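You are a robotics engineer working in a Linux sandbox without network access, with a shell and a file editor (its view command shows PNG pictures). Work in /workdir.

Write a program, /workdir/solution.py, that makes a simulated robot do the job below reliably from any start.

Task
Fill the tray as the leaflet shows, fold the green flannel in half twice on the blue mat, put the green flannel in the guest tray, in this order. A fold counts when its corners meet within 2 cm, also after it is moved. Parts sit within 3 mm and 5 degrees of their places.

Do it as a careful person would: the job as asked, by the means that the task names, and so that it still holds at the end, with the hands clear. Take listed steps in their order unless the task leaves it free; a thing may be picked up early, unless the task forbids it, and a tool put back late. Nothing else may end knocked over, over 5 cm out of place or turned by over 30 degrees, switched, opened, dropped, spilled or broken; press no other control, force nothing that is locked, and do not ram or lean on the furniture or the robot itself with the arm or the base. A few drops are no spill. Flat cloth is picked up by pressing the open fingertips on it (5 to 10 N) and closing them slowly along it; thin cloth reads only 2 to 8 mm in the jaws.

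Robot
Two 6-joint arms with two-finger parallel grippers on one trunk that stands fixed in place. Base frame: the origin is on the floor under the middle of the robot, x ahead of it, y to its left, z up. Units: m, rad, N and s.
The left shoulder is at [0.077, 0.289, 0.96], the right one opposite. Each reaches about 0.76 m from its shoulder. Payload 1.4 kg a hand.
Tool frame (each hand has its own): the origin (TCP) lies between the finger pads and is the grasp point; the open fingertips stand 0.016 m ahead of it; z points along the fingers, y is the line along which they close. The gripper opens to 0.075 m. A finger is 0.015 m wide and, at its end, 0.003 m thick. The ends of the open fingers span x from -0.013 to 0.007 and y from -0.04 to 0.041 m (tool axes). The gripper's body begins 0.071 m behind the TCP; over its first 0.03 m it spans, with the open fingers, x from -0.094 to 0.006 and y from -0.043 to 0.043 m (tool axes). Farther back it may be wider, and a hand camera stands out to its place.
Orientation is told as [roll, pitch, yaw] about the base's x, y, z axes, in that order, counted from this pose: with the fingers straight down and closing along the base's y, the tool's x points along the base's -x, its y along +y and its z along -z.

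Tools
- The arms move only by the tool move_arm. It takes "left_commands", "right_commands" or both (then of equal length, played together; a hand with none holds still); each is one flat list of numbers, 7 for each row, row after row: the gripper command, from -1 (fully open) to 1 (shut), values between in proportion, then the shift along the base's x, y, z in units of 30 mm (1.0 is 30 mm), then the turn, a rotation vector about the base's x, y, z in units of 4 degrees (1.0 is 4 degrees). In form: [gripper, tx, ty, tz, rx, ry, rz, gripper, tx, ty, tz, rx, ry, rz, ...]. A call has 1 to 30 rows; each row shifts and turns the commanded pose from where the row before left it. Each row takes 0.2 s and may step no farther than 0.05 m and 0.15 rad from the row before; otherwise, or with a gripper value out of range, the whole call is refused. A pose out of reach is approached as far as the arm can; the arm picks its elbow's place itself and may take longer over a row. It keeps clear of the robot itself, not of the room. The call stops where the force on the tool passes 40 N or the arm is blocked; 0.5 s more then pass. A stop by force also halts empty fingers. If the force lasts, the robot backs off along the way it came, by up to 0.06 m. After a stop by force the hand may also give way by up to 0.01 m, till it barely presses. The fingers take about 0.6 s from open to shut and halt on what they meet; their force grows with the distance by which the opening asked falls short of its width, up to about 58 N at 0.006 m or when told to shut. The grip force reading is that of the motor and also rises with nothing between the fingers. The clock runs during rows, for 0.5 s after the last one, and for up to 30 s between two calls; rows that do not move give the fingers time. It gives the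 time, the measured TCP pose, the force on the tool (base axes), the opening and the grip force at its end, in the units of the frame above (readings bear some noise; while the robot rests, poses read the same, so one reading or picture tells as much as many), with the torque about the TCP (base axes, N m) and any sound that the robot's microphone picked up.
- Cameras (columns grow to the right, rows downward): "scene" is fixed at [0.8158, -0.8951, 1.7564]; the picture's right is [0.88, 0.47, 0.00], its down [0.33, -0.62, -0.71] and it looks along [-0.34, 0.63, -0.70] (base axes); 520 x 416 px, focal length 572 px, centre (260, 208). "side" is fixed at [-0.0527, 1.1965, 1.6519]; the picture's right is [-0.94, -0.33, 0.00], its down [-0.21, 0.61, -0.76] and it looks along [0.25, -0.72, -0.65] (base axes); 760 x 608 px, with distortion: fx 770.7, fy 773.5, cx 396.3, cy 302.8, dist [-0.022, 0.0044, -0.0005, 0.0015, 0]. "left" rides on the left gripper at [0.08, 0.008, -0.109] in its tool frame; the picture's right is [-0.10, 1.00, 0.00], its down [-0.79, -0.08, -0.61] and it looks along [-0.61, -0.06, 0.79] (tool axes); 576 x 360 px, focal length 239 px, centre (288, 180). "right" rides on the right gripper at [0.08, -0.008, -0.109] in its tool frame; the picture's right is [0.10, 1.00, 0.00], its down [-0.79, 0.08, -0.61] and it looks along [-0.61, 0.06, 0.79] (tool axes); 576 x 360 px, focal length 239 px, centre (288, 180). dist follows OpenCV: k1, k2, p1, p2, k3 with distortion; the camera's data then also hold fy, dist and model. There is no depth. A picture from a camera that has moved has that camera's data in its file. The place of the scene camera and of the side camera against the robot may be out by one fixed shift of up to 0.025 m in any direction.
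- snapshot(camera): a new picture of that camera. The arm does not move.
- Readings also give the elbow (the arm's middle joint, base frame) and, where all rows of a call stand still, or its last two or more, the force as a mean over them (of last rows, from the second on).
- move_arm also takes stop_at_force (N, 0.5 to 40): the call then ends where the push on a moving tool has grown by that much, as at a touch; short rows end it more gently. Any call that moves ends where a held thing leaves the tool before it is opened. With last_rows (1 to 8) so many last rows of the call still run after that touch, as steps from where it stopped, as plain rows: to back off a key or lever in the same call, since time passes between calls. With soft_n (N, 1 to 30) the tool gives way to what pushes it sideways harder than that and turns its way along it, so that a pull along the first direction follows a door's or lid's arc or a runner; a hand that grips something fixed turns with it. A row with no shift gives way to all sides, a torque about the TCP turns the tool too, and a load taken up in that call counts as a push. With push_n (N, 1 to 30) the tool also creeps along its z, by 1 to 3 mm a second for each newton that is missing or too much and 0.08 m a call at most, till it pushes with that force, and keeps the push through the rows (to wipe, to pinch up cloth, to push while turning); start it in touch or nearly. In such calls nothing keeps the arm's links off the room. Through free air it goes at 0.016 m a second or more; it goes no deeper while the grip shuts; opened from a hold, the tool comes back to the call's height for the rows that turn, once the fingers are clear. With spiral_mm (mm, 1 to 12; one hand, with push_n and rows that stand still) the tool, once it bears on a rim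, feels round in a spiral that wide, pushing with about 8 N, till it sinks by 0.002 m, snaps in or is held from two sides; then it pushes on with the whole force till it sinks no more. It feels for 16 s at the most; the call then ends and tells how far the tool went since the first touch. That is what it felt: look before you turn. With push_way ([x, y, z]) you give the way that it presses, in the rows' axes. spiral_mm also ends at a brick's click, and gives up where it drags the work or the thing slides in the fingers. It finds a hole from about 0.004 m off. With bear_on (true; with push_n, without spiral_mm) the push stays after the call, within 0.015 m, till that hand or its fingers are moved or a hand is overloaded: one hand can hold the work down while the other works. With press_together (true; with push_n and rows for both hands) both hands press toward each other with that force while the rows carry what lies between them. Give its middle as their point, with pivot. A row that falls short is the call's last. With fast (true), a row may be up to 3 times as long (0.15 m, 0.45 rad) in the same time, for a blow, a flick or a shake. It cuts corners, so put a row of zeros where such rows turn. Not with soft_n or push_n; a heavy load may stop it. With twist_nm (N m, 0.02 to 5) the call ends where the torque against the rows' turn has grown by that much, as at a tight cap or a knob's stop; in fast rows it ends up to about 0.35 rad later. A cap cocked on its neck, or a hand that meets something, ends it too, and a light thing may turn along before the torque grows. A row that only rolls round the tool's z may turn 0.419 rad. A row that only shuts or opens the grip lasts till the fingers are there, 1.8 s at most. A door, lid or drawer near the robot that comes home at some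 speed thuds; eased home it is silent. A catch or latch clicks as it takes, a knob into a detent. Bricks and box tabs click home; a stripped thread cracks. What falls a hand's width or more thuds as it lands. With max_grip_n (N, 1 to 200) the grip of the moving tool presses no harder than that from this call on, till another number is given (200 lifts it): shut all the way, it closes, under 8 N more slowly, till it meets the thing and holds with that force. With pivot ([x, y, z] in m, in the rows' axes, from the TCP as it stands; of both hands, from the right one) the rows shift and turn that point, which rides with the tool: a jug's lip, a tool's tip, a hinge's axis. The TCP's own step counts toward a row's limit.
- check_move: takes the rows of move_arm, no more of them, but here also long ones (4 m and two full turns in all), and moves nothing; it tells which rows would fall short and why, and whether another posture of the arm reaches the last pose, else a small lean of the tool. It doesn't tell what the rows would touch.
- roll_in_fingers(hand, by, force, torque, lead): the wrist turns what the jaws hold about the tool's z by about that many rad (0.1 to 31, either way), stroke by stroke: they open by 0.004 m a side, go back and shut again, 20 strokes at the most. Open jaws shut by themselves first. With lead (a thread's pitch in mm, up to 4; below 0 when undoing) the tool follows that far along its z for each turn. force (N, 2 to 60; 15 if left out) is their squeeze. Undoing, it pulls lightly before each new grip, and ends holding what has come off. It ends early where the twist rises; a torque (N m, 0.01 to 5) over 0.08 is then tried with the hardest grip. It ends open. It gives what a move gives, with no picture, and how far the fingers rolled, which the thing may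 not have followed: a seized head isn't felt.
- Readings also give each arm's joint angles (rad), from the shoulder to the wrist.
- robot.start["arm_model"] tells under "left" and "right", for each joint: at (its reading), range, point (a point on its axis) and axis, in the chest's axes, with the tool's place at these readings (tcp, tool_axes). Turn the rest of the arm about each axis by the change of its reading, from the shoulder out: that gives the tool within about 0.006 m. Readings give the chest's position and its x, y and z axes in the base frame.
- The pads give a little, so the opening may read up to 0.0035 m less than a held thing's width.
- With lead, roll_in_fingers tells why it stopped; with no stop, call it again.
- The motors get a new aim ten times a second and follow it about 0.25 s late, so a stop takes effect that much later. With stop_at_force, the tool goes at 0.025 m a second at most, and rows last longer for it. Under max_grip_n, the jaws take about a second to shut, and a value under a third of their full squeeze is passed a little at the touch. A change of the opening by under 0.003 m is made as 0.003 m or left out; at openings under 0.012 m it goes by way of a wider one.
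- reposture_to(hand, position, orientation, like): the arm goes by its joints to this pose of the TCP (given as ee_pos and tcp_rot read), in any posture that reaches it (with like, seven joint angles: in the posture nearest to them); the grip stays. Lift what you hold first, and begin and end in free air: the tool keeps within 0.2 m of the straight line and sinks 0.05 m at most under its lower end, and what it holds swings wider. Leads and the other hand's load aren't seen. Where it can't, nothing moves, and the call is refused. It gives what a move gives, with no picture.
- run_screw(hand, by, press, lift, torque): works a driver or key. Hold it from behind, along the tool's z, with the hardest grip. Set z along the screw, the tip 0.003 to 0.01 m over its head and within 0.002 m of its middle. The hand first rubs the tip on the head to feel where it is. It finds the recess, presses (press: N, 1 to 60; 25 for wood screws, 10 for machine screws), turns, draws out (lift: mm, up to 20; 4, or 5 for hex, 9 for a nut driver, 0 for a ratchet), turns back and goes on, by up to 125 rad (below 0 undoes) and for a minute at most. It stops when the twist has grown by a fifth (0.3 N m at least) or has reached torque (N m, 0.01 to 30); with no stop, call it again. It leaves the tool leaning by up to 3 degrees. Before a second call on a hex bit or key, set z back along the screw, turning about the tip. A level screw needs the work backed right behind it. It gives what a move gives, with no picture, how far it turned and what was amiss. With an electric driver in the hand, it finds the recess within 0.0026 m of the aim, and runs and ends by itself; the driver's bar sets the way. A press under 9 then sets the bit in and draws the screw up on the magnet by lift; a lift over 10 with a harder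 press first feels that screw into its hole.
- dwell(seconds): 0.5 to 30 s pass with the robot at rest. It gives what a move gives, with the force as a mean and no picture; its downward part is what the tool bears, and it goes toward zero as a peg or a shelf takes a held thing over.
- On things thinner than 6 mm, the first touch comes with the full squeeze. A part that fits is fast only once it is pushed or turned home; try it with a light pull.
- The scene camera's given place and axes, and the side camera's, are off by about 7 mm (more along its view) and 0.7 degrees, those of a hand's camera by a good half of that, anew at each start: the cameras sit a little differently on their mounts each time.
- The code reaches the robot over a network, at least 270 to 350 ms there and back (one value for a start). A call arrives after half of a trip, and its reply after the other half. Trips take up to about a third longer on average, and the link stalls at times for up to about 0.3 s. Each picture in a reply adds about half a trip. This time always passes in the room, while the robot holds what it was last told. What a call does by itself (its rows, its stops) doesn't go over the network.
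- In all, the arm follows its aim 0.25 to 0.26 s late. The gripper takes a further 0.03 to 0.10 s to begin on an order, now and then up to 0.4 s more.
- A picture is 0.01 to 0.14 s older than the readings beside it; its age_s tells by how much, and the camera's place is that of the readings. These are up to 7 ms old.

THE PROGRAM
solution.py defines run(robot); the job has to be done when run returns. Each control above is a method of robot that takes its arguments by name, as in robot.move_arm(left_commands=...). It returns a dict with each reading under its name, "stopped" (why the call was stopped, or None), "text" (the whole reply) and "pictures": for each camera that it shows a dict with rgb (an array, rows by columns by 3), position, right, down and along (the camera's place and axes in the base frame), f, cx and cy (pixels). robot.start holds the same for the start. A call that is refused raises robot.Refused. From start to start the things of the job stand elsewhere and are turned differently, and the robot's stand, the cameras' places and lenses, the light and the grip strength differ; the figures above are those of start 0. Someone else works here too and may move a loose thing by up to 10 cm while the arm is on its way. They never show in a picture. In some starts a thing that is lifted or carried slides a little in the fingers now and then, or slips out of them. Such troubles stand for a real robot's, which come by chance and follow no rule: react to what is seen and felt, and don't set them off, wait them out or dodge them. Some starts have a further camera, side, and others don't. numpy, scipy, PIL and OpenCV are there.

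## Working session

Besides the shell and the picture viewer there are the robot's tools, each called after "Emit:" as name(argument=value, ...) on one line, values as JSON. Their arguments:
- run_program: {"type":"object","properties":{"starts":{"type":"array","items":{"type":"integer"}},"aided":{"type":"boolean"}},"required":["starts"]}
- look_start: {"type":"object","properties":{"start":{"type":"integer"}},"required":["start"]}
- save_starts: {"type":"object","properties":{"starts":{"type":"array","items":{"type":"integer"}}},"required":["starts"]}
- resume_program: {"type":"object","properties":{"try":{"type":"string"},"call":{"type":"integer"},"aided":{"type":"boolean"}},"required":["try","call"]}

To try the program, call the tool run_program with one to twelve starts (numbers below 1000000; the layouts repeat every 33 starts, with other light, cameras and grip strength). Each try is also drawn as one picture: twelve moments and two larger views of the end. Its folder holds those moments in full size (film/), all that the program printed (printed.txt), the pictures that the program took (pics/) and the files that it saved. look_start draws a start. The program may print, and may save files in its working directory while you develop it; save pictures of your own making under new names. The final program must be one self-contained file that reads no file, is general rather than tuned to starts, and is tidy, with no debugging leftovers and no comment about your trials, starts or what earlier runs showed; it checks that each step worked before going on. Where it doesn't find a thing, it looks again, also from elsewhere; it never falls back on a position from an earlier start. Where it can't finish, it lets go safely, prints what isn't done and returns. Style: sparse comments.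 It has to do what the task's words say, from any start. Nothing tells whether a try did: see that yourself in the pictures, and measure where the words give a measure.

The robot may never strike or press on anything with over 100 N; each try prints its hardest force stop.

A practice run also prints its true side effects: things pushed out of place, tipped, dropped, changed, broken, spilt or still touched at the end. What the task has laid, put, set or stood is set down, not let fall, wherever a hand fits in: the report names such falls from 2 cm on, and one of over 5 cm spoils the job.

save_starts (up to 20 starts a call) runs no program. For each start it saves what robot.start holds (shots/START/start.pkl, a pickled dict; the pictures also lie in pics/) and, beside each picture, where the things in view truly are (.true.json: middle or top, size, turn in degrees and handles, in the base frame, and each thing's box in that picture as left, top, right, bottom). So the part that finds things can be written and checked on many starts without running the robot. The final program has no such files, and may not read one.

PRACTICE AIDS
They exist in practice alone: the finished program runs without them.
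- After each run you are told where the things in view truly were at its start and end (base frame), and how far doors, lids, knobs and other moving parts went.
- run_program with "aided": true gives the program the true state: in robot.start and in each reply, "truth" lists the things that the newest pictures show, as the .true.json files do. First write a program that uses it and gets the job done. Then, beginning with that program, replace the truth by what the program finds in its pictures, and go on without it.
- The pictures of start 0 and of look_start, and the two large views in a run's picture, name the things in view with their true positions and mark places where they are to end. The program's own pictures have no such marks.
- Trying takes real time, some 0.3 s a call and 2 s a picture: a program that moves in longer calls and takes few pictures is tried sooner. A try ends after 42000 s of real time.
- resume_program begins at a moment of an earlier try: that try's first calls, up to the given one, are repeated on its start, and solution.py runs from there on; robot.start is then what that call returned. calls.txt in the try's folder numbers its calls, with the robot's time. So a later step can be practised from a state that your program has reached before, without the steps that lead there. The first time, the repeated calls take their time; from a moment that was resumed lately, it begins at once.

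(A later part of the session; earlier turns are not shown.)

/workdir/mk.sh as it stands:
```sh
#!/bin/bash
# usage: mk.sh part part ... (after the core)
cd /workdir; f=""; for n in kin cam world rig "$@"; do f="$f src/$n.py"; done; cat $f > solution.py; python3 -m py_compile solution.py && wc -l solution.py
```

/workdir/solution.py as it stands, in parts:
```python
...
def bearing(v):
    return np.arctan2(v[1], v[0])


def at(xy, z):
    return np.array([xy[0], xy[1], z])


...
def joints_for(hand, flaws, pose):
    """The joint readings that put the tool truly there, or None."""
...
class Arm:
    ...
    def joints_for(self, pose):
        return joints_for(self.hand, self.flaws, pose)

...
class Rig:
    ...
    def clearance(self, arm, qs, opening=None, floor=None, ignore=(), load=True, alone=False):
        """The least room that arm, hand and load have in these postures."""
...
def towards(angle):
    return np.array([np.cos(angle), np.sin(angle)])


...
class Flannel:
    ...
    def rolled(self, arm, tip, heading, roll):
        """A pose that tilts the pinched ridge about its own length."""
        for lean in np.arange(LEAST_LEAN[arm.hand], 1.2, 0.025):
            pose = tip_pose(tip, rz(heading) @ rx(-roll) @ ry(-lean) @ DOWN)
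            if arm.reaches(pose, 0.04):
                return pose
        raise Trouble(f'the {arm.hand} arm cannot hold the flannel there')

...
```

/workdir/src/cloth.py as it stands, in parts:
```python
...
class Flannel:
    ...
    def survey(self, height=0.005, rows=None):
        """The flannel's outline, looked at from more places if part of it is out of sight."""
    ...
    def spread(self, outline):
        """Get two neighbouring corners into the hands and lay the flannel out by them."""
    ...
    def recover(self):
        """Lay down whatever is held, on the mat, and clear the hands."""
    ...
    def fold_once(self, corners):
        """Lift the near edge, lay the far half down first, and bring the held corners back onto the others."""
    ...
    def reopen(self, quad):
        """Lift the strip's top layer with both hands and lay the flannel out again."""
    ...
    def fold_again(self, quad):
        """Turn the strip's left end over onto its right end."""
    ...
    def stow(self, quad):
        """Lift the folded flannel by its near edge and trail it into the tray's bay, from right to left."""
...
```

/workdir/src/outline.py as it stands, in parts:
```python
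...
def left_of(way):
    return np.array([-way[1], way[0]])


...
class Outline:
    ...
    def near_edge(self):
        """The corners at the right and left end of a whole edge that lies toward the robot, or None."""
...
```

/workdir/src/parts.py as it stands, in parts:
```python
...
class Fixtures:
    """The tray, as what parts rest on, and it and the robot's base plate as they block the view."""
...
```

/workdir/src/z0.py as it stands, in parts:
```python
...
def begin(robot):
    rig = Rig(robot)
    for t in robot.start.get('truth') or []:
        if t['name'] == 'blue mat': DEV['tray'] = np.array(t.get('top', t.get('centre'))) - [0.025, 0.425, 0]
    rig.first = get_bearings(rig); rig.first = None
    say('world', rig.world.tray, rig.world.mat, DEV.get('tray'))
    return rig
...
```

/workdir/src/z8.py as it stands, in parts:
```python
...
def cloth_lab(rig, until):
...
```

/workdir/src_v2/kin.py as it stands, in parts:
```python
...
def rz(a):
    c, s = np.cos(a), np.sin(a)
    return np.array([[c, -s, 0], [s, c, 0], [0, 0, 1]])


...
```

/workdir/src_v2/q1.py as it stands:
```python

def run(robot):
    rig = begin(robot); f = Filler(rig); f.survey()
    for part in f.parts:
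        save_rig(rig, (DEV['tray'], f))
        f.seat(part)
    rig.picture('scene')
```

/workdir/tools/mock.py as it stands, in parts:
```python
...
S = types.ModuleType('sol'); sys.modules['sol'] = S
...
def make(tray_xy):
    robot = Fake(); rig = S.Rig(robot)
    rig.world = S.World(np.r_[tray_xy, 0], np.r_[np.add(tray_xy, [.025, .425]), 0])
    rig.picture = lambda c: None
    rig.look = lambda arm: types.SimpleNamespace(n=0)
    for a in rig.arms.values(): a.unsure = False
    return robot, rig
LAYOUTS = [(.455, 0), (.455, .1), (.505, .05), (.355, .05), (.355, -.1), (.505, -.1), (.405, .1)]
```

```bash
cd /workdir && cat src/plan.py | head -120; sed -n 1,120p src/parts.py
```

```text
# ---------------------------------------------------------------- choosing grips

PAD = 0.008
IN_BAY = [(-0.037, 0), (-0.012, 0.04), (-0.012, -0.04), (-0.087, 0)]
BESIDE_TRAY = [(x, y) for x in (-0.08, 0.0, 0.08) for y in (-0.19, -0.28)]


class Grip:
    """A way to hold a part: the pads' point on it (mm), the hand's heading, the width, and how far to open to let go."""

    def __init__(self, point, heading, width, play=10, cost=0.0, seats=True, pad=PAD, spare=18):
        self.point, self.heading, self.width, self.play = np.array(point) / 1000, heading, width / 1000, play / 1000
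        self.cost, self.seats, self.pad = cost, seats, pad
        self.wide = min(self.width + spare / 1000, JAW)

    def hold(self, lean):
        """The tool's pose in the part's frame."""
        R = tool_rot(self.heading, lean)
        return self.point - self.pad * R[:, 2], R


class Part(Thing):
    """A thing with its place on its host: the point in the host's frame, and how deep it is sunk there."""

    def __init__(self, name, shape, grips, squeeze, host, place, sunk):
        super().__init__(name, shape)
        self.grips, self.squeeze, self.host, self.place, self.sunk = grips, squeeze, host, np.array(place), sunk
        self.seated, self.placings, self.alarms, self.yaw_doubt = False, 0, 0, 0.1

    @property
    def seat(self):
        return compose(self.host.pose, (self.place, rz(np.pi / 2 * isinstance(self.host, Fixtures))))

    @property
    def top(self):
        return carry(self.pose, self.shape.points)[:, 2].max()

    def copies(self, pose):
        """The poses that look the same; a lying tube may also roll a little in the grip."""
        count = 24 if self.shape.is_round else 2
        rolls = (0.0, -0.15, 0.15) if self.shape is TUBE and has_fallen(pose) else (0.0,)
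        return [(pose[0], pose[1] @ rz(2 * np.pi * k / count + roll)) for k in range(count) for roll in rolls]


def kit(tray):
    """The parts in the leaflet's order."""
    square = np.pi / 2
    by_body = [Grip((0, 0, 49), 0, 29.8), Grip((0, 0, 76), 0, 20.6, cost=0.3), Grip((0, 0, 45), 0, 29.8, cost=0.4, seats=False, pad=0.011, spare=9)]
    parts = [Part(f'{colour} bottle', bottle(colour), by_body, 25, tray, at(hole, HOLE_FLOOR), TRAY_HIGH - HOLE_FLOOR)
             for colour, (hole, _) in zip(('green', 'orange', 'pink'), HOLES)]
    grips = [Grip((0, 0, 56), square, 24.5), Grip((0, 0, 52), 0, 16), Grip((0, 0, 70), square, 26, cost=0.3), Grip((0, 0, 68), 0, 11, cost=0.3),
             Grip((0, 0, 15), square, 23.4, cost=0.1, seats=False), Grip((0, 0, 48), square, 24.5, cost=0.2, seats=False, pad=0.0135, spare=10)]
    tube = Part('toothpaste', TUBE, grips, 20, tray, at(HOLES[3][0], TUBE_FLOOR), TRAY_HIGH - TUBE_FLOOR)
    pot = Part('pot', POT, [Grip((0, 0, 34), 0, 48)], 25, tray, at(POT_SEAT, POT_FLOOR), TRAY_HIGH - POT_FLOOR)
    grips = [Grip((0, 0, 16), 0, 54, 7, seats=False), Grip((37.5, 0, 19.6), square, 3, 11, 0.2), Grip((-37.5, 0, 19.6), square, 3, 11, 0.2),
             Grip((0, 25.5, 19.6), 0, 3, 11, 0.2), Grip((0, -25.5, 19.6), 0, 3, 11, 0.2)]
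    dish = Part('dish', DISH, grips, 40, tray, at(DISH_SEAT, DISH_FLOOR), TRAY_HIGH - DISH_FLOOR)
    candle = Part('candle', CANDLE, [Grip((0, 0, 27), 0, 37.6)], 15, pot, (0, 0, 0.005), 0.04)
    grips = [Grip((0, 0, 18), square, 58, 8), Grip((0, 0, 18), 0, 36, 8, 0.1), Grip((0, 0, 24), square, 58, 8, 0.4), Grip((0, 0, 24), 0, 36, 8, 0.4)]
    soap = Part('soap', SOAP, grips, 15, dish, (0, 0, 0.0045), 0.013)
    lid = Part('lid', LID, [Grip((0, 0, 24), 0, 15.2)], 20, pot, (0, 0, 0.0389), 0.0059)
    return parts + [tube, pot, dish, candle, soap, lid]


def has_fallen(pose):
    return bool(tilt_of(pose) > 0.55)


def tipped(shape, pose, spin):
    """The pose, tipped by a rotation vector over its lowest edge."""
    offsets = shape.points @ pose[1].T
    edge = offsets[(offsets @ turn(spin)[2]).argmin()]
    return pose[0] + edge - turn(spin) @ edge, turn(spin) @ pose[1]


class Move:
    """One lift: which arm holds the part how, the copies of its pose at both ends, and how well that suits."""

    def __init__(self, arm, grip, lean, start, goal, merit, seats):
        self.arm, self.grip, self.lean, self.hold = arm, grip, lean, grip.hold(lean)
        self.start, self.goal, self.merit, self.seats = start, goal, merit, seats
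        self.rest = goal


class Planner:
    def __init__(self, rig, part):
        self.rig, self.part = rig, part
        leans = range(-22, 24) if has_fallen(part.pose) else range(-6, 12)
        self.ways = list(itertools.product(rig.arms.values(), part.grips, np.array(leans) / 10))
        self.margin = -0.001 if has_fallen(part.pose) else 0.002
        self.known = {}

    def ease(self, arm, tool, opening, taking):
        """From 0 to 1: how freely the hand can come straight down to this pose."""
        rig, part = self.rig, self.part
        if slack(ik(arm.hand, tool)) < -0.15:
            return 0.0
        qs = [arm.joints_for(shifted(tool, z * UP)) for z in (0, 0.007, 0.03, 0.06)]
        loose = min(min(map(slack, qs[:3])) - 0.04, slack(qs[3]) - 0.01) / 0.1
        if loose <= 0 or rig.clearance(arm, qs[:1], opening, TABLE, (part, part.host), False) < self.margin:
            return 0.0
        if taking and rig.clearance(arm, qs[:1], opening, TABLE, (part,), False) < 0:
            return 0.0
        room = (rig.clearance(arm, qs[1:], opening, TABLE, (part, part.host), False) - self.margin) / 0.009
        return max(0.0, min(loose, room, 1.0))

    def choices(self, way, pose):
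        """The pose's copies with the most that each could be worth, the best first."""
        key = way, pose[0].tobytes(), pose[1].tobytes()
            arm, grip, lean = way
            hold, choices = grip.hold(lean), [(0.0, None)]
            for copy_ in self.part.copies(pose):
                p, R = compose(copy_, hold)
                twist, slant = abs(wrap(bearing(R[:, 1]) - np.pi / 2 - facing(arm.hand, p))), np.arctan2(-R[2, 0], -R[2, 2])
                if twist < 2.2 and abs(R[2, 1]) < 0.45 and -1.2 < slant < 1.4:
                    choices.append(((1 - 0.1 * twist - abs(R[2, 1])) * (1 - grip.cost - 0.3 * abs(slant - 0.3)), copy_))
            self.known[key] = sorted(choices, key=lambda choice: -choice[0])


# ---------------------------------------------------------------- seeing the parts

SURE, FOUND, FOLLOWED = 0.5, 0.38, 0.16

# Two ends of a stretch of log(green/red), log(green/blue), and its width.
COLOURS = {'green': (0.26, 0.45, 0.38, 0.48, 0.16), 'orange': (-0.45, 0.5, -0.57, 1.0, 0.07), 'pink': (-0.52, 0.03, -0.35, -0.06, 0.1),
           'white': (-0.03, 0.07, -0.11, 0.13, 0.055), 'teal': (0.12, -0.02, 0.42, -0.07, 0.055), 'lilac': (-0.19, -0.25, -0.16, -0.2, 0.08),
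           'red': (-1.0, 0.35, -0.75, 0.1, 0.2), 'bamboo': (-0.23, 0.4, -0.38, 0.8, 0.05), 'blue': (0.1, -0.13, 0.4, -0.3, 0.09)}


def likeness(hues, colour):
    *ends, width = COLOURS[colour]
    a, b = np.float32(ends).reshape(2, 2)
    share = np.clip((hues - a) @ (b - a) / ((b - a) @ (b - a)), 0, 1)
    return np.clip(2 - norm(hues - a - share[..., None] * (b - a)) / width * 1.3, 0, 1)


def likeness_in_shade(hues, colour, labelled=False):
    """The same for a part that may lie in the hand's warm shadow, or wear a white label."""
    both = np.stack([hues, hues - np.float32([-0.08, 0.11])])
    return np.maximum(likeness(both, colour), labelled * 0.7 * likeness(both, 'white')).max(0)


def ring(z, a, b=None, r=None):
    """A circle, an ellipse, or with r an oblong with round corners; given in mm."""
    angles = (np.arange(40) + 0.5) * np.pi / 20
    way, half = np.c_[np.cos(angles), np.sin(angles)], np.array([a, a if b is None else b])
    return np.c_[way * half if r is None else np.sign(way) * (half - r) + r * way, np.full(40, z)] / 1000


class Piece:
    """A convex piece of a part, spanned by rings."""

    def __init__(self, colour, *rings):
        self.colour = colour
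        self.points = np.vstack([ring(*r) for r in rings])
        self.planes = np.unique(ConvexHull(self.points).equations.round(5), axis=0)
        low, high = self.points.min(0), self.points.max(0)
        self.middle, self.half = (low + high) / 2, (high - low) / 2
        self.rounding = rings[1][3] / 1000 if len(rings[1]) > 3 else self.half[:2].min()
        shares = np.random.default_rng(0).uniform(0, 1, (24, 2))
        sides = ring(*rings[0])[::5].repeat(3, 0), ring(*rings[-1])[::5].repeat(3, 0)
        self.core = (sides[0] + (0.15 + 0.7 * shares[:, :1]) * (sides[1] - sides[0])) * np.c_[0.8 * np.sqrt(shares[:, [1, 1]]), np.ones(24)]

    def crossed(self, points, eye, margin=0.0005):
        room, rate = points @ self.planes[:, :3].T + self.planes[:, 3] + margin, (eye - points) @ self.planes[:, :3].T
        share = -room / np.where(rate == 0, 1e-12, rate)
        return np.where(rate < 0, share, 0).max(1) < np.where(rate >= 0, share, 1).min(1)

    def distance(self, points):
        d = np.abs(points - self.middle) - self.half
        flat = d[..., :2] + self.rounding
        d = np.stack([norm(np.maximum(flat, 0)) + np.minimum(flat.max(-1), 0) - self.rounding, d[..., 2]], -1)
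        return norm(np.maximum(d, 0)) + np.minimum(d.max(-1), 0)


class Shape:
    def __init__(self, pieces, rims=(), mouth=None, is_round=True, labelled=False):
        self.pieces, self.is_round, self.labelled = pieces, is_round, labelled
        self.rims = [ring(*r) for r in rims] + ([ring(*mouth)] if mouth else [])
        self.mouth = mouth and Piece(None, (mouth[0] - 0.1, *mouth[1:]), (mouth[0] + 2, *mouth[1:]))
        self.points = np.vstack([piece.points for piece in pieces])
        self.height, self.radius = self.points[:, 2].max(), norm(self.points[:, :2]).max()
        self.middle = self.height / 2 * UP

    def hides(self, points, eye):
        hidden = np.any([piece.crossed(points, eye) for piece in self.pieces], 0)
        return hidden & ~self.mouth.crossed(points, eye, 0.0) if self.mouth else hidden

    def contour(self, view, camera):
        """Points on its outlines and rims, their outward picture normals, and the piece of each (-1 on a rim)."""
        rows = []
        for k, points in list(enumerate(piece.points for piece in self.pieces)) + [(-1, rim) for rim in self.rims]:
            uv = view.project(points, camera)
            order = cv2.convexHull(uv.astype(np.float32), returnPoints=False)[:, 0]
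            loop = np.c_[points, uv][np.r_[order, order[0]]]
            sides = np.diff(loop, axis=0)
            ends = np.cumsum(norm(sides[:, 3:]))
            marks = np.linspace(0, ends[-1], int(np.clip(ends[-1] / 2.5, 8, 120)), endpoint=False)
            i = np.searchsorted(ends, marks, 'right')
            spots = loop[i + 1] - sides[i] * ((ends[i] - marks) / norm(sides[i, 3:]))[:, None]
            normals = unit(np.roll(spots[:, 3:], -1, 0) - np.roll(spots[:, 3:], 1, 0))[:, ::-1] * [1, -1]
            keep = (normals * unit(sides[i, 3:])[:, ::-1] * [1, -1]).sum(1) > 0.9
            if k < 0:
                keep &= np.any([piece.crossed(spots[:, :3], 2 * spots[:, :3] - camera[0], 0.0012) for piece in self.pieces], 0)
            rows.append(np.c_[spots[:, :3], normals, np.full(len(i), k)][keep])
        rows = np.vstack(rows)
        rows = rows[~np.any([piece.crossed(rows[:, :3], camera[0]) for piece in self.pieces], 0)]
        return rows[:, :3], rows[:, 3:5], rows[:, 5].astype(int)


def bottle(colour):
    return Shape([Piece(colour, (0, 13.5), (1.5, 14.9), (59.5, 14.9), (63.3, 13.7), (66.4, 10.3)),
                  Piece(colour, (66.4, 10.3), (81.3, 10.3), (81.9, 9.7))], labelled=True)


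TUBE = Shape([Piece('blue', (0, 11.4), (20, 11.9)), Piece('white', (20, 11.6), (28, 11.8, 11.5), (44, 12.3, 8.6), (63, 13.1, 4.7), (83, 0.1)),
              Piece('white', (21, 1), (63, 13.1, 4.7), (84, 14.1, 0.4))], is_round=False)
DISH = Shape([Piece('teal', (0, 37.2, 25.2, 6), (10, 39, 27, 8), (16.6, 39, 27, 8), (17.5, 38.2, 26.2, 7.2))],
             mouth=(17.2, 35.8, 23.8, 4.5), is_round=False)
SOAP = Shape([Piece('lilac', (0, 24.2, 13.2, 1), (4.8, 29, 18, 6.5), (1.4, 27.6, 16.6, 5), (20.4, 27.6, 16.6, 5), (17, 29, 18, 6.5),
                    (21.8, 24.2, 13.2, 1))], is_round=False)
POT = Shape([Piece('white', (0, 24), (44.5, 24.1), (44.8, 23.8))], [(44.5, 24.1)], mouth=(44.6, 21.2))
CANDLE = Shape([Piece('red', (0, 17.4), (26.2, 18.9))], [(26.2, 18.9)])
CANDLE.pieces[0].core[::2, 2] = CANDLE.height  # in the pot only its top shows
LID = Shape([Piece('bamboo', (0, 20), (5.9, 20)), Piece('bamboo', (5.9, 24), (11.6, 24)),
             Piece('bamboo', (11.6, 7.6), (25.8, 7.6), (26.8, 6.6))], [(11.6, 24)])


class Fixtures:
    """The tray, as what parts rest on, and it and the robot's base plate as they block the view."""

    def __init__(self, world):
        self.world = world

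    @property
    def pose(self):
        return flat_pose(self.world.tray)
```

```bash
cd /workdir && cat src/fill.py; cat src/q0.py src/q1.py
```

```text
# ---------------------------------------------------------------- filling the tray

ABOVE_PARTS = TABLE + 0.085
# Where to look for parts: the hand, the place relative to the tray, the hand's spin.
LOOKOUTS = (('right', (-0.14, -0.19), 0), ('right', (-0.15, -0.33), 0), ('right', (-0.02, -0.23), 0), ('right', (0.06, -0.2), 1),
            ('right', (0.06, -0.25), -1), ('right', (0.21, -0.2), 0))
ELSEWHERE = (('right', (-0.16, -0.27), 1), ('right', (-0.16, -0.27), -1), ('right', (0.02, -0.34), 0), ('right', (0.2, -0.32), 0),
             ('right', (0.1, -0.12), 0), ('right', (-0.08, -0.05), 0), ('left', (-0.1, -0.05), 0), ('left', (0.08, -0.05), 0),
             ('left', (0.2, 0.06), 0), ('left', (-0.05, 0.18), 0))


class Filler:
    def __init__(self, rig):
        self.rig = rig
        self.tray = Fixtures(rig.world)
        self.parts = kit(self.tray)

    # ---- finding

    def screens(self, part):
        return [self.tray] + [thing for thing in self.rig.things if thing is not part]

    def set_down(self, part, pose):
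        on_tray = floor_at(pose[0][:2], self.rig.world.tray) > TABLE
        part.put(pose, self.tray if on_tray else None)
        if part not in self.rig.things:
            self.rig.things.append(part)

    def accept(self, part, fit):
        self.set_down(part, fit.pose)
        part.yaw_doubt = np.hypot(np.sqrt(fit.spread[5, 5]), 0.005)

    def forget(self, part):
        part.base, part.seated = None, False
        self.rig.things = [thing for thing in self.rig.things if thing is not part]

    def refit(self, part, views, shift=0.003, least=FOUND):
        """Follow a resting part over a short way; None if it is out of sight."""
        fit = Fit(part.shape, part.pose, views, resting_doubt(part.shape, part.pose, shift, part.yaw_doubt), self.screens(part))
        note('refit', self, part, fit)
        if fit.merit > least:
            self.accept(part, fit)
        return bool(fit.merit > least) if fit.seen > 0.4 or fit.merit > least else None

    def examine(self, target, first=None, count=2):
        """Close views of a place from several sides."""
        rig, views = self.rig, []
        for arm in sorted(rig.arms.values(), key=lambda arm: (arm is not first, norm(target - arm_base(arm.hand)))):
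            for side in (1, -1):
                for swerve, distance in itertools.product((0.8, 0.55, 0.3, 0.1), (0.19, 0.23, 0.28, 0.34)):
                    with contextlib.suppress(Trouble):
                        views.append(rig.inspect(arm, target, distance, (0.1, 0.85), (side * swerve,)))
                        break
            rig.park(arm)
            if len(views) >= count:
                break
        return views

    def find_tray(self):
        """Look anew where the tray stands, in case it has been pushed."""
        rig, world = self.rig, self.rig.world
        arm, before = rig.arms['right'], world.tray.copy()
        world.tray_may_move(0.005)
        view = rig.inspect(arm, carry(self.tray.pose, at((0.02, 0), 0.02)), 0.34)
        note('tray', self, self.parts[0], str(view.tray_met), world.tray - before)
        if (view.tray_met or 0) < 0.3:
            world.tray_may_move(0.004, scan_table(view, False, before[:2], (0.12, 0.12))[0])
            if (rig.look(arm).tray_met or 0) < 0.3:
                world.tray_may_move(0.004, before)

    def survey(self, lookouts=LOOKOUTS):
        """Find the parts that are not yet in their places."""
        rig, views = self.rig, []
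        for hand, places in itertools.groupby(lookouts, key=lambda lookout: lookout[0]):
            for _, offset, spin in places:
                with contextlib.suppress(Trouble):
                    views.append(rig.inspect(rig.arms[hand], carry(self.tray.pose, at(offset, 0.02)), 0.31, spin=spin))
            rig.park(rig.arms[hand])
        loose = sorted((part for part in self.parts if not part.seated), key=lambda part: part.shape in (POT, TUBE, LID))
        for part in loose:
            if part in rig.things and self.refit(part, views) is False:
                self.forget(part)
        for search in (self.glance_for, self.search_for):
            for part in loose:
                if part not in rig.things:
                    search(part, views, self.free_spots(0.12 if lookouts is LOOKOUTS else 0.27))

    def free_spots(self, leftmost):
        rig = self.rig
        xy = rig.world.tray[:2] + np.mgrid[-0.27:0.33:0.003, -0.42:leftmost:0.003].reshape(2, -1).T
        spots = np.c_[xy, floor_at(xy, rig.world.tray)]
        rooms = [thing.distance(spots + 0.005 * UP) - 0.005 for thing in rig.things] + [leaflet_distance(spots, rig.world.tray) + 0.02]
        return spots[np.min(rooms, 0) > 0]

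    def glance_for(self, part, views, spots):
        fit = first_sure(standing_fits(part.shape, views, spots, self.screens(part)))
        note('found', self, part, fit)
        if fit.merit > SURE:
            self.accept(part, fit)

    def search_for(self, part, views, spots):
        """Look for a part in any attitude, and take a closer look at what seems to be it."""
        shape, screens = part.shape, self.screens(part)
        seats = [shifted(part.seat, rise * UP) for rise in (0, 0.007)] if part.host is self.tray or part.host.seated else []
        for closer in range(3):
            by_seat = (Fit(shape, seat, views, free_doubt(shape, seat, 0.005, 0.2), screens, (9, 7, 5, 4, 3, 3)) for seat in seats)
            fit = first_sure(itertools.chain(standing_fits(shape, views, spots, screens), by_seat, fallen_fits(shape, views, spots, screens)))
            if fit.merit < SURE:
                others = (shifted(fit.pose, rise * UP) for rise in (0, -0.012, 0.012))
                fit = first_sure(itertools.chain([fit], (Fit(shape, p, views, free_doubt(shape, p, 0.008, 0.2), screens, (9, 7, 5, 4, 3, 3)) for p in others)))
            note('searched', self, part, fit)
            if closer and fit.merit > FOUND:
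                return self.accept(part, fit)
            if closer == 2 or fit.merit < 0.08:
                return None
            views = views + self.examine(carry(fit.pose, shape.middle))

    # ---- moving

    def steer(self, arm, offset, goal, gain=0.8):
        """Move the aim by what a frame on the tool misses of its goal, never far from the hand; gives what it misses then."""
        miss = gap(goal, compose(arm.pose, offset))
        step = np.where(np.abs(miss) > [0.004, 0.004, 0.004, 0.03, 0.03, 0.03], 1.0, gain) * miss
        aim = compose(nudged(compose(arm.aimed(), offset), step), invert(offset))
        lead = aim[0] - arm.pose[0]
        aim = shifted(aim, np.clip(lead, [-0.014, -0.014, -0.022], [0.014, 0.014, 0.03]) - lead)
        if not self.rig.line(arm, aim, pace=0.012, rest=1):
            raise Trouble(f'the {arm.hand} hand was stopped')
        return gap(goal, compose(arm.pose, offset))

    def aloft(self, arm, tool, least, opening=None):
        """The lowest pose over this one from which the hand can travel."""
        best = (-1.0, None)
        for rise in np.arange(least, least + 0.16, 0.015):
            pose = arm.leaning(shifted(tool, rise * UP), most=0.3, margin=0.02)
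            if pose:
                room = self.rig.clearance(arm, [arm.joints_for(pose)], opening)
                best = max(best, (room, pose), key=lambda pair: pair[0])
                if room > 0.018:
                    break
        if best[1] is None:
            raise Trouble(f'the {arm.hand} arm has no room to rise')
        return best[1]

    def rise(self, arm, least=0.02):
        tool = arm.pose
        self.rig.line(arm, shifted(tool, least * UP), self.aloft(arm, tool, least + 0.01), pace=0.018)

    def close_in(self, part, move):
        """Bring the open fingers down around the part, watching it all the way."""
        rig, arm = self.rig, move.arm
        twin, offset = compose(invert(part.pose), move.start), invert(move.hold)
        closing = move.start[1] @ move.hold[1][:, 1]
        upward = unit(UP - closing * closing[2])

        def goal(rise):
            return shifted(compose(part.pose, twin), rise * upward)

        rig.travel(arm, self.aloft(arm, compose(move.start, move.hold), 0.05, move.grip.wide), move.grip.wide)
        view = rig.look(arm)
        moved = [other for other in self.parts if other in rig.things and not other.seated and self.refit(other, [view], 0.002, FOLLOWED) is False]
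        if moved and part.alarms < 2:
            part.alarms += 1
            raise Trouble(f'the {moved[0].name} has been moved')
        over = part.top - carry(move.start, move.grip.point)[2] + 0.02
        rig.line(arm, compose(goal(over + 0.012), move.hold), pace=0.02)
        for rises in ((over,), (over / 2, 0.006)):
            for rise in rises:
                self.steer(arm, offset, goal(rise))
            if not self.refit(part, [rig.look(arm)], 0.0011, FOLLOWED):
                raise Trouble(f'the {part.name} has been moved')
        for _ in range(7):
            miss = self.steer(arm, offset, goal(0))
            note('close in', self, part, miss)
            if norm(miss[:2]) < 0.0013 and abs(miss[2]) < 0.0012:
                break
        if norm(miss[:3]) > 0.005:
            raise Trouble(f'the fingers do not get around the {part.name}')
        return compose(part.pose, twin)

    def take(self, part, move):
        rig, arm, shape = self.rig, move.arm, part.shape
        move.start = start = self.close_in(part, move)
        rig.jaws(arm, 0, max_grip_n=part.squeeze)
        rig.send({arm.hand: [arm.aim] * 2})
        note('shut', self, part, arm.opening - move.grip.width)
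        if not max(move.grip.width - 0.007, 0.0003) < arm.opening < move.grip.width + 0.004:
            raise Trouble(f'the {part.name} is not in the fingers')
        view = rig.look(arm)
        pad, closing = carry(start, move.grip.point), arm.pose[1][:, 1]
        spin = rz(gap(arm.pose, compose(start, move.hold))[5] * (has_fallen(start) or not shape.is_round))
        guess = pad + closing * (closing @ (arm.pose[0] - pad)) + spin @ (start[0] - pad), spin @ start[1]
        fit = Fit(shape, guess, [view], resting_doubt(shape, guess, 0.0006, 0.015), self.screens(part), (4, 3, 2, 2))
        note('gripped', self, part, fit)
        part.put(fit.pose if fit.merit > FOLLOWED else guess, arm)
        rig.lowest = TABLE
        self.note_load(part, arm)
        self.rise(arm, 0.02 + part.sunk * (norm(start[0] - part.seat[0]) < 0.02 if part.host is self.tray else 0))
        self.watch_hold(part, move)

    def note_load(self, part, arm):
        outline = carry(part.local, np.vstack([part.shape.points[::5], part.shape.points[::5] * [1, 1, 0.5]]))
        arm.load = np.c_[outline, np.zeros(len(outline))]

    def holds(self, move):
        return move.arm.grip > 0.99 and move.arm.opening > min(move.grip.width / 10, 0.002)

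    def watch_hold(self, part, move):
        """See how the part sits in the fingers: as before, swivelled, or slid."""
        arm, shape = move.arm, part.shape
        if not self.holds(move):
            raise Trouble(f'the {part.name} has slipped out of the fingers')
        view, screens = self.rig.look(arm), self.screens(part)
        if view.tray_met is not None and view.tray_met < 0.15:
            self.rig.world.tray_may_move(0.012)
            view = self.rig.look(arm)
        pad, closing = carry(arm.pose, PAD * UP), arm.pose[1][:, 1]
        level, sag = unit(cross(closing, UP)), 0.04 if move.grip.width < 0.006 else 0.008

        def fitted(guess, slide, pivot, rock):
            twists = [np.r_[way, 0, 0, 0] for way in (slide * UP, 0.4 * slide * level, 0.0003 * closing)]
            twists += [np.r_[cross(way, guess[0] - pad), way] for way in (pivot * closing, rock * level, 0.006 * UP)]
            return Fit(shape, guess, [view], np.transpose(twists) @ twists, screens, (9, 6, 4, 3, 2, 2)[3 * (pivot < 0.01):])

        fits = [fitted(part.pose, *doubts) for doubts in ((0.0003, 0.006, 0.006), (0.0004, 0.06, sag), (0.005, 0.08, sag))]
        if max(fit.met for fit in fits) < 0.35:
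            swung = [(pad + turn(a * closing) @ (part.pose[0] - pad), turn(a * closing) @ part.pose[1]) for a in np.arange(-0.6, 0.61, 0.05)]
            slides = np.array([a * level - b * UP for a in np.arange(-0.008, 0.0081, 0.001) for b in np.arange(0, 0.03, 0.001)])
            fits.append(fitted(best_of(shape, [view], swung, slides, screens)[0], 0.002, 0.03, sag))
        fit = fits[np.argmax([fit.met - handicap for fit, handicap in zip(fits, (0, 0.1, 0.2, 0.3))])]
        note('held', self, part, fit, fits)
        if fit.merit > FOLLOWED:
            part.put(fit.pose, arm)
            self.note_load(part, arm)

    def lower(self, part, move):
        """Bring the held part down into its place; true if it got there. Fingers stay above the rim of a pot or dish."""
        rig, arm = self.rig, move.arm
        twin, sunk = compose(invert(part.seat), move.goal) if move.seats else None, part.sunk * move.seats

        def goal(rise, aside=0):
            return shifted(compose(part.seat, twin) if move.seats else move.goal, rise * UP + aside)

        def to(rise, aside=0):
            return self.steer(arm, part.local, goal(rise, aside))

        def settle(rises, aside=0):
            for rise in rises:
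                miss = to(rise, aside)
                note('over', self, part, rise, miss)
                if rise <= rises[-1] + 0.001 and norm(miss[:2]) < 0.0006 and abs(miss[2]) < 0.003:
                    break

        rig.travel(arm, self.aloft(arm, compose(goal(0), invert(part.local)), sunk + 0.035), pace=0.025)
        self.watch_hold(part, move)
        closing = arm.pose[1][:, 1]
        for along, across_ in ((0, 0), (1, 0), (-1, 0), (0, 1), (0, -1)):
            aside = 0.002 * (along * cross(closing, UP) + across_ * closing)
            rig.line(arm, compose(goal(sunk + 0.028), invert(part.local)), pace=0.018)
            for rise in (0.02, 0.013):
                to(sunk + rise)
            self.watch_hold(part, move)
            fingers = moved_balls(compose(goal(0), invert(part.local)), hand_balls(arm.hand, JAW))
            short = max(0.0, goal(sunk)[0][2] - fingers[:, 2].min() + 0.001) * (move.seats and part.host is not self.tray)
            settle(sunk + np.array([0.008, 0.005, 0.003, 0.002, 0.002, 0.002]), aside)
            for rise in np.r_[np.arange(sunk - 0.003, short + 0.002, -0.006), [short] * 4]:
                miss = to(rise, aside)
                lag = (arm.pose[0] - arm.aimed()[0])[2]
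                note('in', self, part, rise, miss, lag)
                if lag > 0.017 or rise == short and miss[2] > -0.0007:
                    break
            if short and lag < 0.017:
                settle([short] * 6)
            if rise - miss[2] < max(short + 0.003, sunk - 0.005) or not move.seats:
                return True
            rig.line(arm, shifted(arm.pose, (sunk + 0.015) * UP), pace=0.018)
        return False

    def release(self, part, move):
        rig, arm = self.rig, move.arm
        note('letting go', self, part, gap(part.pose, move.goal))
        lag = (arm.pose[0] - arm.aimed()[0])[2]
        if lag > 0.01:
            rig.line(arm, shifted(arm.aimed(), (lag - 0.007) * UP))
        rig.jaws(arm, arm.opening + move.grip.play + 0.001, 3)
        rig.send({arm.hand: [arm.aim] * 2})
        arm.load = np.zeros((0, 4))
        self.set_down(part, move.rest)
        part.yaw_doubt += 0.03
        rig.world.tray_may_move(0.0007)
        rig.lowest = ABOVE_PARTS
        self.rise(arm, max(part.top - arm.pose[0][2] + 0.025, 0.02))

    def check(self, part, views):
        """See whether the part sits in its place."""
        shape, screens = part.shape, self.screens(part)
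        seat = min(part.copies(part.seat), key=lambda pose: norm(gap(pose, part.pose)))
        free = Fit(shape, seat, views, free_doubt(shape, seat, 0.004, 0.12), screens, (9, 6, 4, 3, 2, 2))
        upright = nudged(seat, gap(free.pose, seat) * [1, 1, 0, 0, 0, 1])
        home = max((Fit(shape, pose, views, resting_doubt(shape, pose, 0.002, 0.2), screens) for pose in (seat, upright)), key=lambda fit: fit.met)
        fit = free if free.met > home.met + 0.1 else home
        off = gap(fit.pose, seat)
        note('check', self, part, fit, off, [home, free])
        if fit.merit < FOLLOWED:
            self.forget(part)
            return
        self.accept(part, fit)
        leeway = (3 if shape is CANDLE else 1) * (1 + 0.15 * max(part.placings - 1, 0))
        errors = norm(off[:2]) / (0.002 if shape is SOAP else 0.003), off[2] / 0.0028, tilt_of(fit.pose) / 0.06, off[5] / 0.05 * (not shape.is_round)
        part.seated = np.abs(errors).max() < leeway
        if part.seated:
            self.set_down(part, between(seat, nudged(seat, gap(home.pose, seat) * [1, 1, 0, 0, 0, 1]), 0.5))

    def put_back(self, part, move):
        """After a mishap: set down what is still held, and get the hand out of the way."""
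        rig, arm = self.rig, move.arm
        if part.base is arm and self.holds(move):
            move.goal, move.rest, move.seats = move.start, move.start, False
            with contextlib.suppress(Trouble):
                self.lower(part, move)
                self.release(part, move)
        if part.base is arm and self.holds(move):
            below = carry(part.pose, part.shape.points)
            drop = (below[:, 2] - floor_at(below[:, :2], rig.world.tray)).min()
            rig.line(arm, shifted(arm.pose, -drop * UP), pace=0.01, stop_at_force=12)
        if arm.grip > 0.99:
            rig.jaws(arm, min(arm.opening + 0.014, JAW), 3)
        if part.base is arm:
            self.forget(part)
        arm.load, rig.lowest = np.zeros((0, 4)), ABOVE_PARTS
        self.rise(arm)
        rig.park(arm)

    def shift(self, part, move):
        """Carry out one lift; true if it went as planned."""
        try:
            self.take(part, move)
            if not self.lower(part, move):
                raise Trouble(f'the {part.name} does not go in')
            self.release(part, move)
        except Trouble as trouble:
            note('trouble', self, part, trouble)
            self.put_back(part, move)
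            self.find_tray()
            self.survey()
            return False
        part.placings += move.seats
        if not move.seats:
            self.rig.park(move.arm)
        return True

    def seat(self, part):
        """Get one part into its place, whatever has become of it on the way."""
        rig, wary, arm = self.rig, True, None
        for _ in range(14):
            for lookouts in (LOOKOUTS, ELSEWHERE, LOOKOUTS + ELSEWHERE):
                if part not in rig.things:
                    self.survey(lookouts)
            if part not in rig.things:
                return
            middle, count = carry(part.pose, part.shape.middle), 3 if part.shape is TUBE else 2
            if norm(part.pose[0] - part.seat[0]) < 0.012:
                self.check(part, self.examine(middle, arm, count))
            elif not part.shape.is_round:
                part.yaw_doubt = 0.1
                if self.refit(part, self.examine(middle, None, count)) is False:
                    self.forget(part)
            if part.seated:
                return
            if part not in rig.things:
                continue
            fallen = has_fallen(part.pose)
            move = Planner(rig, part).first_move(wary)
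            note('plan', self, part, move)
            if move is None:
                if not self.make_room(part):
                    return
            elif self.shift(part, move):
                wary, arm = fallen or move.seats, move.arm
            else:
                wary = True

    def make_room(self, part):
        """Take the nearest loose neighbour to the bay."""
        loose = [thing for thing in self.rig.things if thing is not part and not thing.seated and thing.base is None]
        for other in sorted(loose, key=lambda thing: norm(thing.pose[0] - part.pose[0]))[:3]:
            move = Planner(self.rig, other).to_stop(other.pose)
            if move and norm(other.pose[0] - part.pose[0]) < 0.15:
                self.shift(other, move)
                return True
        return False

    def review(self):
        """Look once more at all that has been seated and is not covered."""
        views = [view for y in (0.04, -0.04) for view in self.examine(carry(self.tray.pose, at((0.11, y), 0.05)))]
        for part in self.parts:
            if part.shape is not CANDLE and part.seated:
                fit = Fit(part.shape, part.pose, views, resting_doubt(part.shape, part.pose, 0.002, 0.05), self.screens(part))
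                note('review', self, part, fit, gap(fit.pose, part.seat))
                if fit.seen > 0.4 and (fit.merit < FOLLOWED or norm(gap(fit.pose, part.pose)[:2]) > 0.003):
                    part.seated = False

    def fill(self):
        """Seat the parts in the leaflet's order; of its first four, those behind the tray go first."""
        self.rig.lowest, self.rig.heap = ABOVE_PARTS, 0.05
        self.survey()
        behind = [part for part in self.parts[:4] if part in self.rig.things and carry(invert(self.tray.pose), part.pose[0])[1] > -0.14]
        for round_ in range(2):
            if round_:
                self.review()
            for part in behind + [part for part in self.parts if part not in behind]:
                if not part.seated:
                    note('next', self, part)
                    self.seat(part)
                if not part.seated and (part not in self.rig.things or norm(part.pose[0] - part.seat[0]) > 0.012):
                    raise Trouble(f'the {part.name} could not be put in its place')

TN = dict(zip(['green bottle','orange bottle','pink bottle','toothpaste','dish','soap','pot','candle','lid'],['green mini bottle','orange mini bottle','pink mini bottle','mini toothpaste','teal dish','lilac soap','china pot','red votive candle','bamboo lid']))
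def tenth(a): return '(' + ','.join('%.1f' % (x * 1000) for x in a[:3]) + ('|' + ','.join('%.1f' % np.degrees(x) for x in a[3:]) if len(a) > 3 else '') + ')'
def error_of(rig, part, pose):
    t = true_of(TN[part.name])
    if not t: return '?'
    tray = true_of('guest tray'); DEV['tray_now'] = tray or DEV.get('tray_now')
    m = DEV['tray_now']['centre'] if DEV['tray_now'] else DEV['tray']
    c = rz(rig.world.tray[2]) @ (np.array(t['centre']) - at(m, 0)) + at(rig.world.tray, 0)
    out = 'err' + mm(carry(pose, part.shape.middle) - c)
    if not part.shape.is_round: out += '%.0f' % np.degrees(wrap(bearing(pose[1][:, 0]) - np.radians(t['yaw']) - rig.world.tray[2], np.pi))
    return out + (' tilt%s/%.0f' % (t['tilt'], np.degrees(tilt_of(pose))) if t.get('tilt') or tilt_of(pose) > .02 else '') + (' at' + mm(np.array(t['centre']) - at(m, TABLE + part.shape.height / 2)) if DEV.pop('at', 0) else '')
def show(f, part, a):
    if isinstance(a, Fit): return 'm%.2f c%.2f s%.1f ' % (a.met, a.colour, a.seen) + error_of(f.rig, part, a.pose)
    if isinstance(a, list): return '[' + '; '.join('%.2f ' % b.met + tenth(gap(b.pose, part.pose)) for b in a) + ']'
    if isinstance(a, Move): return '%s grip%d lean%.1f merit%.2f %s' % (a.arm.hand, part.grips.index(a.grip), a.lean, a.merit, 'seat' if a.seats else 'stop')
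    if isinstance(a, np.ndarray): return tenth(a)
    return '%.1f' % (a * 1000) if isinstance(a, float) else str(a)
cloth_note = note
def note(tag, f, *a):
    if not isinstance(f, Filler): return cloth_note(tag, f, *a)
    if tag == 'refit' and a[1].seen == 0: return
    if tag == 'check': DEV['at'] = 1
    if tag == 'next': save_rig(f.rig, (DEV['tray'], f))
    say(tag, a[0].name, *[show(f, a[0], b) for b in a[1:]])

def run(robot):
    rig = begin(robot); f = Filler(rig)
    say('left out', f.fill())
    rig.picture('scene')
```

```bash
cd /workdir && python3 - <<'E'
import re
s=open('src/z8.py').read()
s=s.replace("""def run(robot):
    cloth_lab(begin(robot), 700)""","""def fake_fill(rig):
    tray = Fixtures(rig.world)
    for part in kit(tray):
        part.put(part.seat, tray); rig.things.append(part)
    return rig
def run(robot):
    cloth_lab(fake_fill(begin(robot)), 700)""")
open('src/z8.py','w').write(s)
E
./mk.sh setup parts plan outline cloth z0 z8 dev
cat > tools/m1.py <<'E'
from mock import *
import traceback, cv2, time
POLY = [None]
def fake_map(views, points):
    o = points[0, 0, :2]; m = np.zeros(points.shape[:2], np.uint8)
    cv2.fillPoly(m, [np.round((np.array(POLY[0]) - o) / .002 * 16).astype(np.int32)[:, ::-1]], 1, shift=4)
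    return m, np.zeros(m.shape, bool)
S.cloth_map = fake_map
def rect(c, w, h, yaw=0): return c + np.array([[0, 0], [w, 0], [w, h], [0, h]]) @ S.rz(yaw)[:2, :2].T
for L in LAYOUTS:
    robot, rig = make(L); S.fake_fill(rig); f = S.Flannel(rig); print(L, f.station.round(3), f.mat_corner.round(3))
    S.note = lambda *a: None
    def t(name, fn):
        t0, c0 = robot.t, time.process_time()
        try: r = fn(); print('  ', name, 'ok %.0fs cpu %.1f' % (robot.t - t0, time.process_time() - c0)) if os.environ.get('V') else 0; return r
        except S.Trouble as e:
            print('  ', name, 'TROUBLE', e, [(x.name, x.lineno) for x in traceback.extract_tb(e.__traceback__)[2:6]]); f.recover()
    st = f.station
    w = S.TRAIL_WAY; n = S.left_of(w)
    POLY[0] = [st - .015 * w, st + .24 * w - .09 * n, st + .40 * w, st + .24 * w + .09 * n]
    o = t('survey', f.survey)
    t('spread', lambda: f.spread(o))
    POLY[0] = rect(st + [0.0, 0.01], .31, .31)
    o = t('survey', f.survey); ends = o.near_edge(); assert ends
    POLY[0] = rect(np.array([max(f.mat_corner[0] + 0.045, 0.305) - .005, st[1] + .01]), .31, .31)
    t('fold_once', lambda: f.fold_once(ends))
    for dx, dy, yaw in ((0, 0, 0), (.02, .02, .08), (-.02, -.02, -.08)):
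        q = rect(POLY[0][0] * 0 + [max(f.mat_corner[0] + 0.045, 0.305) - .005 + dx, st[1] + .01 + dy], .158, .31, yaw); POLY[0] = q
        t(f'reopen {dx}', lambda: f.reopen(q))
        t(f'fold_again {dx}', lambda: f.fold_again(q))
        q = rect(q[0], .158, .158, yaw); POLY[0] = q
        t(f'stow {dx}', lambda: f.stow(q))
    POLY[0] = rect(np.array(L) + S.BAY - .079, .158, .158)
    f.folds = 2
    o = t('survey', lambda: f.survey(.022, L[1] + np.array([-.1, .02])))
    t('from bay', lambda: f.spread(o))
E
cd tools && time python3 m1.py 2>&1 | head -80
```

```text
2300 solution.py
(0.455, 0) [0.33  0.197] [0.27  0.145]
   reopen 0.02 TROUBLE the right hand cannot pinch the flannel where it lies [('reopen', 2087), ('hover', 1827)]
   reopen -0.02 TROUBLE the right hand cannot pinch the flannel where it lies [('reopen', 2087), ('hover', 1827)]
   from bay TROUBLE no corner of the flannel came free [('spread', 1977), ('fetch_corner', 1959)]
(0.455, 0.1) [0.295 0.257] [0.27  0.245]
   reopen 0.02 TROUBLE the right hand cannot pinch the flannel where it lies [('reopen', 2087), ('hover', 1827)]
   reopen -0.02 TROUBLE the right hand cannot pinch the flannel where it lies [('reopen', 2087), ('hover', 1827)]
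   fold_again -0.02 TROUBLE the left hand has no room [('fold_again', 2120), ('glide', 2106), ('glide', 1814)]
   from bay TROUBLE no corner of the flannel came free [('spread', 1977), ('fetch_corner', 1959)]
(0.505, 0.05) [0.348 0.215] [0.32  0.195]
   reopen 0.02 TROUBLE the right hand cannot pinch the flannel where it lies [('reopen', 2087), ('hover', 1827)]
   reopen -0.02 TROUBLE the right hand cannot pinch the flannel where it lies [('reopen', 2087), ('hover', 1827)]
   fold_again -0.02 TROUBLE the left hand has no room [('fold_again', 2120), ('glide', 2106), ('glide', 1814)]
   from bay TROUBLE no corner of the flannel came free [('spread', 1977), ('fetch_corner', 1959)]
(0.355, 0.05) [0.295 0.247] [0.17  0.195]
   reopen 0.02 TROUBLE the right hand cannot pinch the flannel where it lies [('reopen', 2087), ('hover', 1827)]
   reopen -0.02 TROUBLE the right hand cannot pinch the flannel where it lies [('reopen', 2087), ('hover', 1827)]
   from bay TROUBLE no corner of the flannel came free [('spread', 1977), ('fetch_corner', 1959)]
(0.355, -0.1) [0.295 0.15 ] [0.17  0.045]
   reopen 0.02 TROUBLE the right hand cannot pinch the flannel where it lies [('reopen', 2087), ('hover', 1827)]
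   reopen -0.02 TROUBLE the right hand cannot pinch the flannel where it lies [('reopen', 2087), ('hover', 1827)]
   from bay TROUBLE no corner of the flannel came free [('spread', 1977), ('fetch_corner', 1959)]
(0.505, -0.1) [0.38 0.15] [0.32  0.045]
   reopen 0.02 TROUBLE the right hand cannot pinch the flannel where it lies [('reopen', 2087), ('hover', 1827)]
   reopen -0.02 TROUBLE the right hand cannot pinch the flannel where it lies [('reopen', 2087), ('hover', 1827)]
   from bay TROUBLE no corner of the flannel came free [('spread', 1977), ('fetch_corner', 1959)]
(0.405, 0.1) [0.295 0.257] [0.22  0.245]
   reopen 0.02 TROUBLE the right hand cannot pinch the flannel where it lies [('reopen', 2087), ('hover', 1827)]
   reopen -0.02 TROUBLE the right hand cannot pinch the flannel where it lies [('reopen', 2087), ('hover', 1827)]
   fold_again -0.02 TROUBLE the left hand has no room [('fold_again', 2120), ('glide', 2106), ('glide', 1814)]
   from bay TROUBLE no corner of the flannel came free [('spread', 1977), ('fetch_corner', 1959)]
real	1m32.159s
user	1m31.534s
sys	0m0.440s
```

```bash
cd /workdir && sed -n 2116,2124p solution.py; cat > tools/m2.py <<'E'
from mock import *
for L in LAYOUTS:
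    robot, rig = make(L); S.fake_fill(rig); f = S.Flannel(rig); st = f.station
    for dx, dy, yaw in ((0, 0, 0), (.02, -.02, 0), (-.02, -.02, -.08), (0, -.02, .08)):
        corner = np.array([max(f.mat_corner[0] + 0.045, 0.305) - .005 + dx, st[1] + .01 + dy])
        along = -S.towards(np.pi / 2 + yaw); heading = S.bearing(S.left_of(along))
        end = corner + 0.065 * S.left_of(along) - 0.033 * along
        out = []
        for y, z, roll in ((-0.012, 0.06, 1.05), (0, 0.036, 1.05), (0.028, 0.036, 0.95), (0.062, 0.045, 0.85), (0.07, 0.11, 0.4)):
            try:
                p = f.rolled(f.left, S.at(end + y * along, S.TABLE + z), heading, -roll); q = f.left.joints_for(p)
                a = rig.clearance(f.left, [q], .035, floor=S.TABLE - .01, alone=True); th = rig.things; rig.things = []
                b = rig.clearance(f.left, [q], .035, floor=S.TABLE - .01, alone=True); rig.things = th
                out.append('%.0f/%.0f' % (a * 1e3, b * 1e3))
            except S.Trouble: out.append('X')
        print(L, dx, dy, yaw, out)
E
cd tools; python3 m2.py
```

```text
        self.check_hold(left)
        note('down2', self, tip_of(left.pose) - at(end, TABLE))
        self.folds = 2
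        self.jaws([left], 0.035, 4)
        glide(end, ((0.028, 0.036, 0.95), (0.062, 0.045, 0.85)), 0.01)
        glide(end, ((0.07, 0.11, 0.4),), 0.02)

    def follow_corner(self, view, corner, along, ahead):
        """Where the two edges that met near this corner meet now."""
(0.455, 0) 0 0 0 ['52/52', '27/27', '19/19', '25/25', '85/85']
(0.455, 0) 0.02 -0.02 0 ['42/42', '15/15', '15/15', '19/19', '77/77']
(0.455, 0) -0.02 -0.02 -0.08 ['35/35', '9/9', '12/12', '16/16', '76/76']
(0.455, 0) 0 -0.02 0.08 ['44/44', '17/17', '15/15', '20/20', '79/79']
(0.455, 0.1) 0 0 0 ['32/32', '6/6', '9/9', '10/10', '74/74']
(0.455, 0.1) 0.02 -0.02 0 ['30/30', '5/5', '5/5', '1/1', '74/74']
(0.455, 0.1) -0.02 -0.02 -0.08 ['28/28', '3/3', '3/3', '1/1', '74/74']
(0.455, 0.1) 0 -0.02 0.08 ['30/30', '5/5', '6/6', '2/2', '74/74']
(0.505, 0.05) 0 0 0 ['35/35', '9/9', '11/11', '14/14', '75/75']
(0.505, 0.05) 0.02 -0.02 0 ['30/30', '6/6', '6/6', '3/3', '74/74']
(0.505, 0.05) -0.02 -0.02 -0.08 ['29/29', '4/4', '5/5', '1/1', '74/74']
(0.505, 0.05) 0 -0.02 0.08 ['30/30', '6/6', '8/8', '6/6', '74/74']
(0.355, 0.05) 0 0 0 ['52/52', '27/27', '19/19', '18/25', '72/85']
(0.355, 0.05) 0.02 -0.02 0 ['31/42', '15/15', '2/15', '-0/19', '64/77']
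(0.355, 0.05) -0.02 -0.02 -0.08 ['35/35', '9/9', '6/12', '10/16', '76/76']
(0.355, 0.05) 0 -0.02 0.08 ['44/44', '17/17', '15/15', '10/21', '68/79']
(0.355, -0.1) 0 0 0 ['51/51', '27/27', '29/29', '39/39', '101/112']
(0.355, -0.1) 0.02 -0.02 0 ['51/51', '27/27', '28/28', '30/35', '83/106']
(0.355, -0.1) -0.02 -0.02 -0.08 ['51/51', '27/27', '29/29', '33/34', '94/94']
(0.355, -0.1) 0 -0.02 0.08 ['51/51', '27/27', '28/28', '37/37', '94/109']
(0.505, -0.1) 0 0 0 ['51/51', '27/27', '28/28', '38/38', '112/112']
(0.505, -0.1) 0.02 -0.02 0 ['51/51', '27/27', '28/28', '35/35', '106/106']
(0.505, -0.1) -0.02 -0.02 -0.08 ['51/51', '27/27', '28/28', '34/34', '102/102']
(0.505, -0.1) 0 -0.02 0.08 ['51/51', '27/27', '28/28', '36/36', '109/109']
(0.405, 0.1) 0 0 0 ['32/32', '6/6', '7/9', '10/10', '74/74']
(0.405, 0.1) 0.02 -0.02 0 ['21/30', '-5/5', '-4/5', '1/1', '74/74']
(0.405, 0.1) -0.02 -0.02 -0.08 ['28/28', '3/3', '3/3', '1/1', '74/74']
(0.405, 0.1) 0 -0.02 0.08 ['30/30', '5/5', '3/6', '2/2', '74/74']
```

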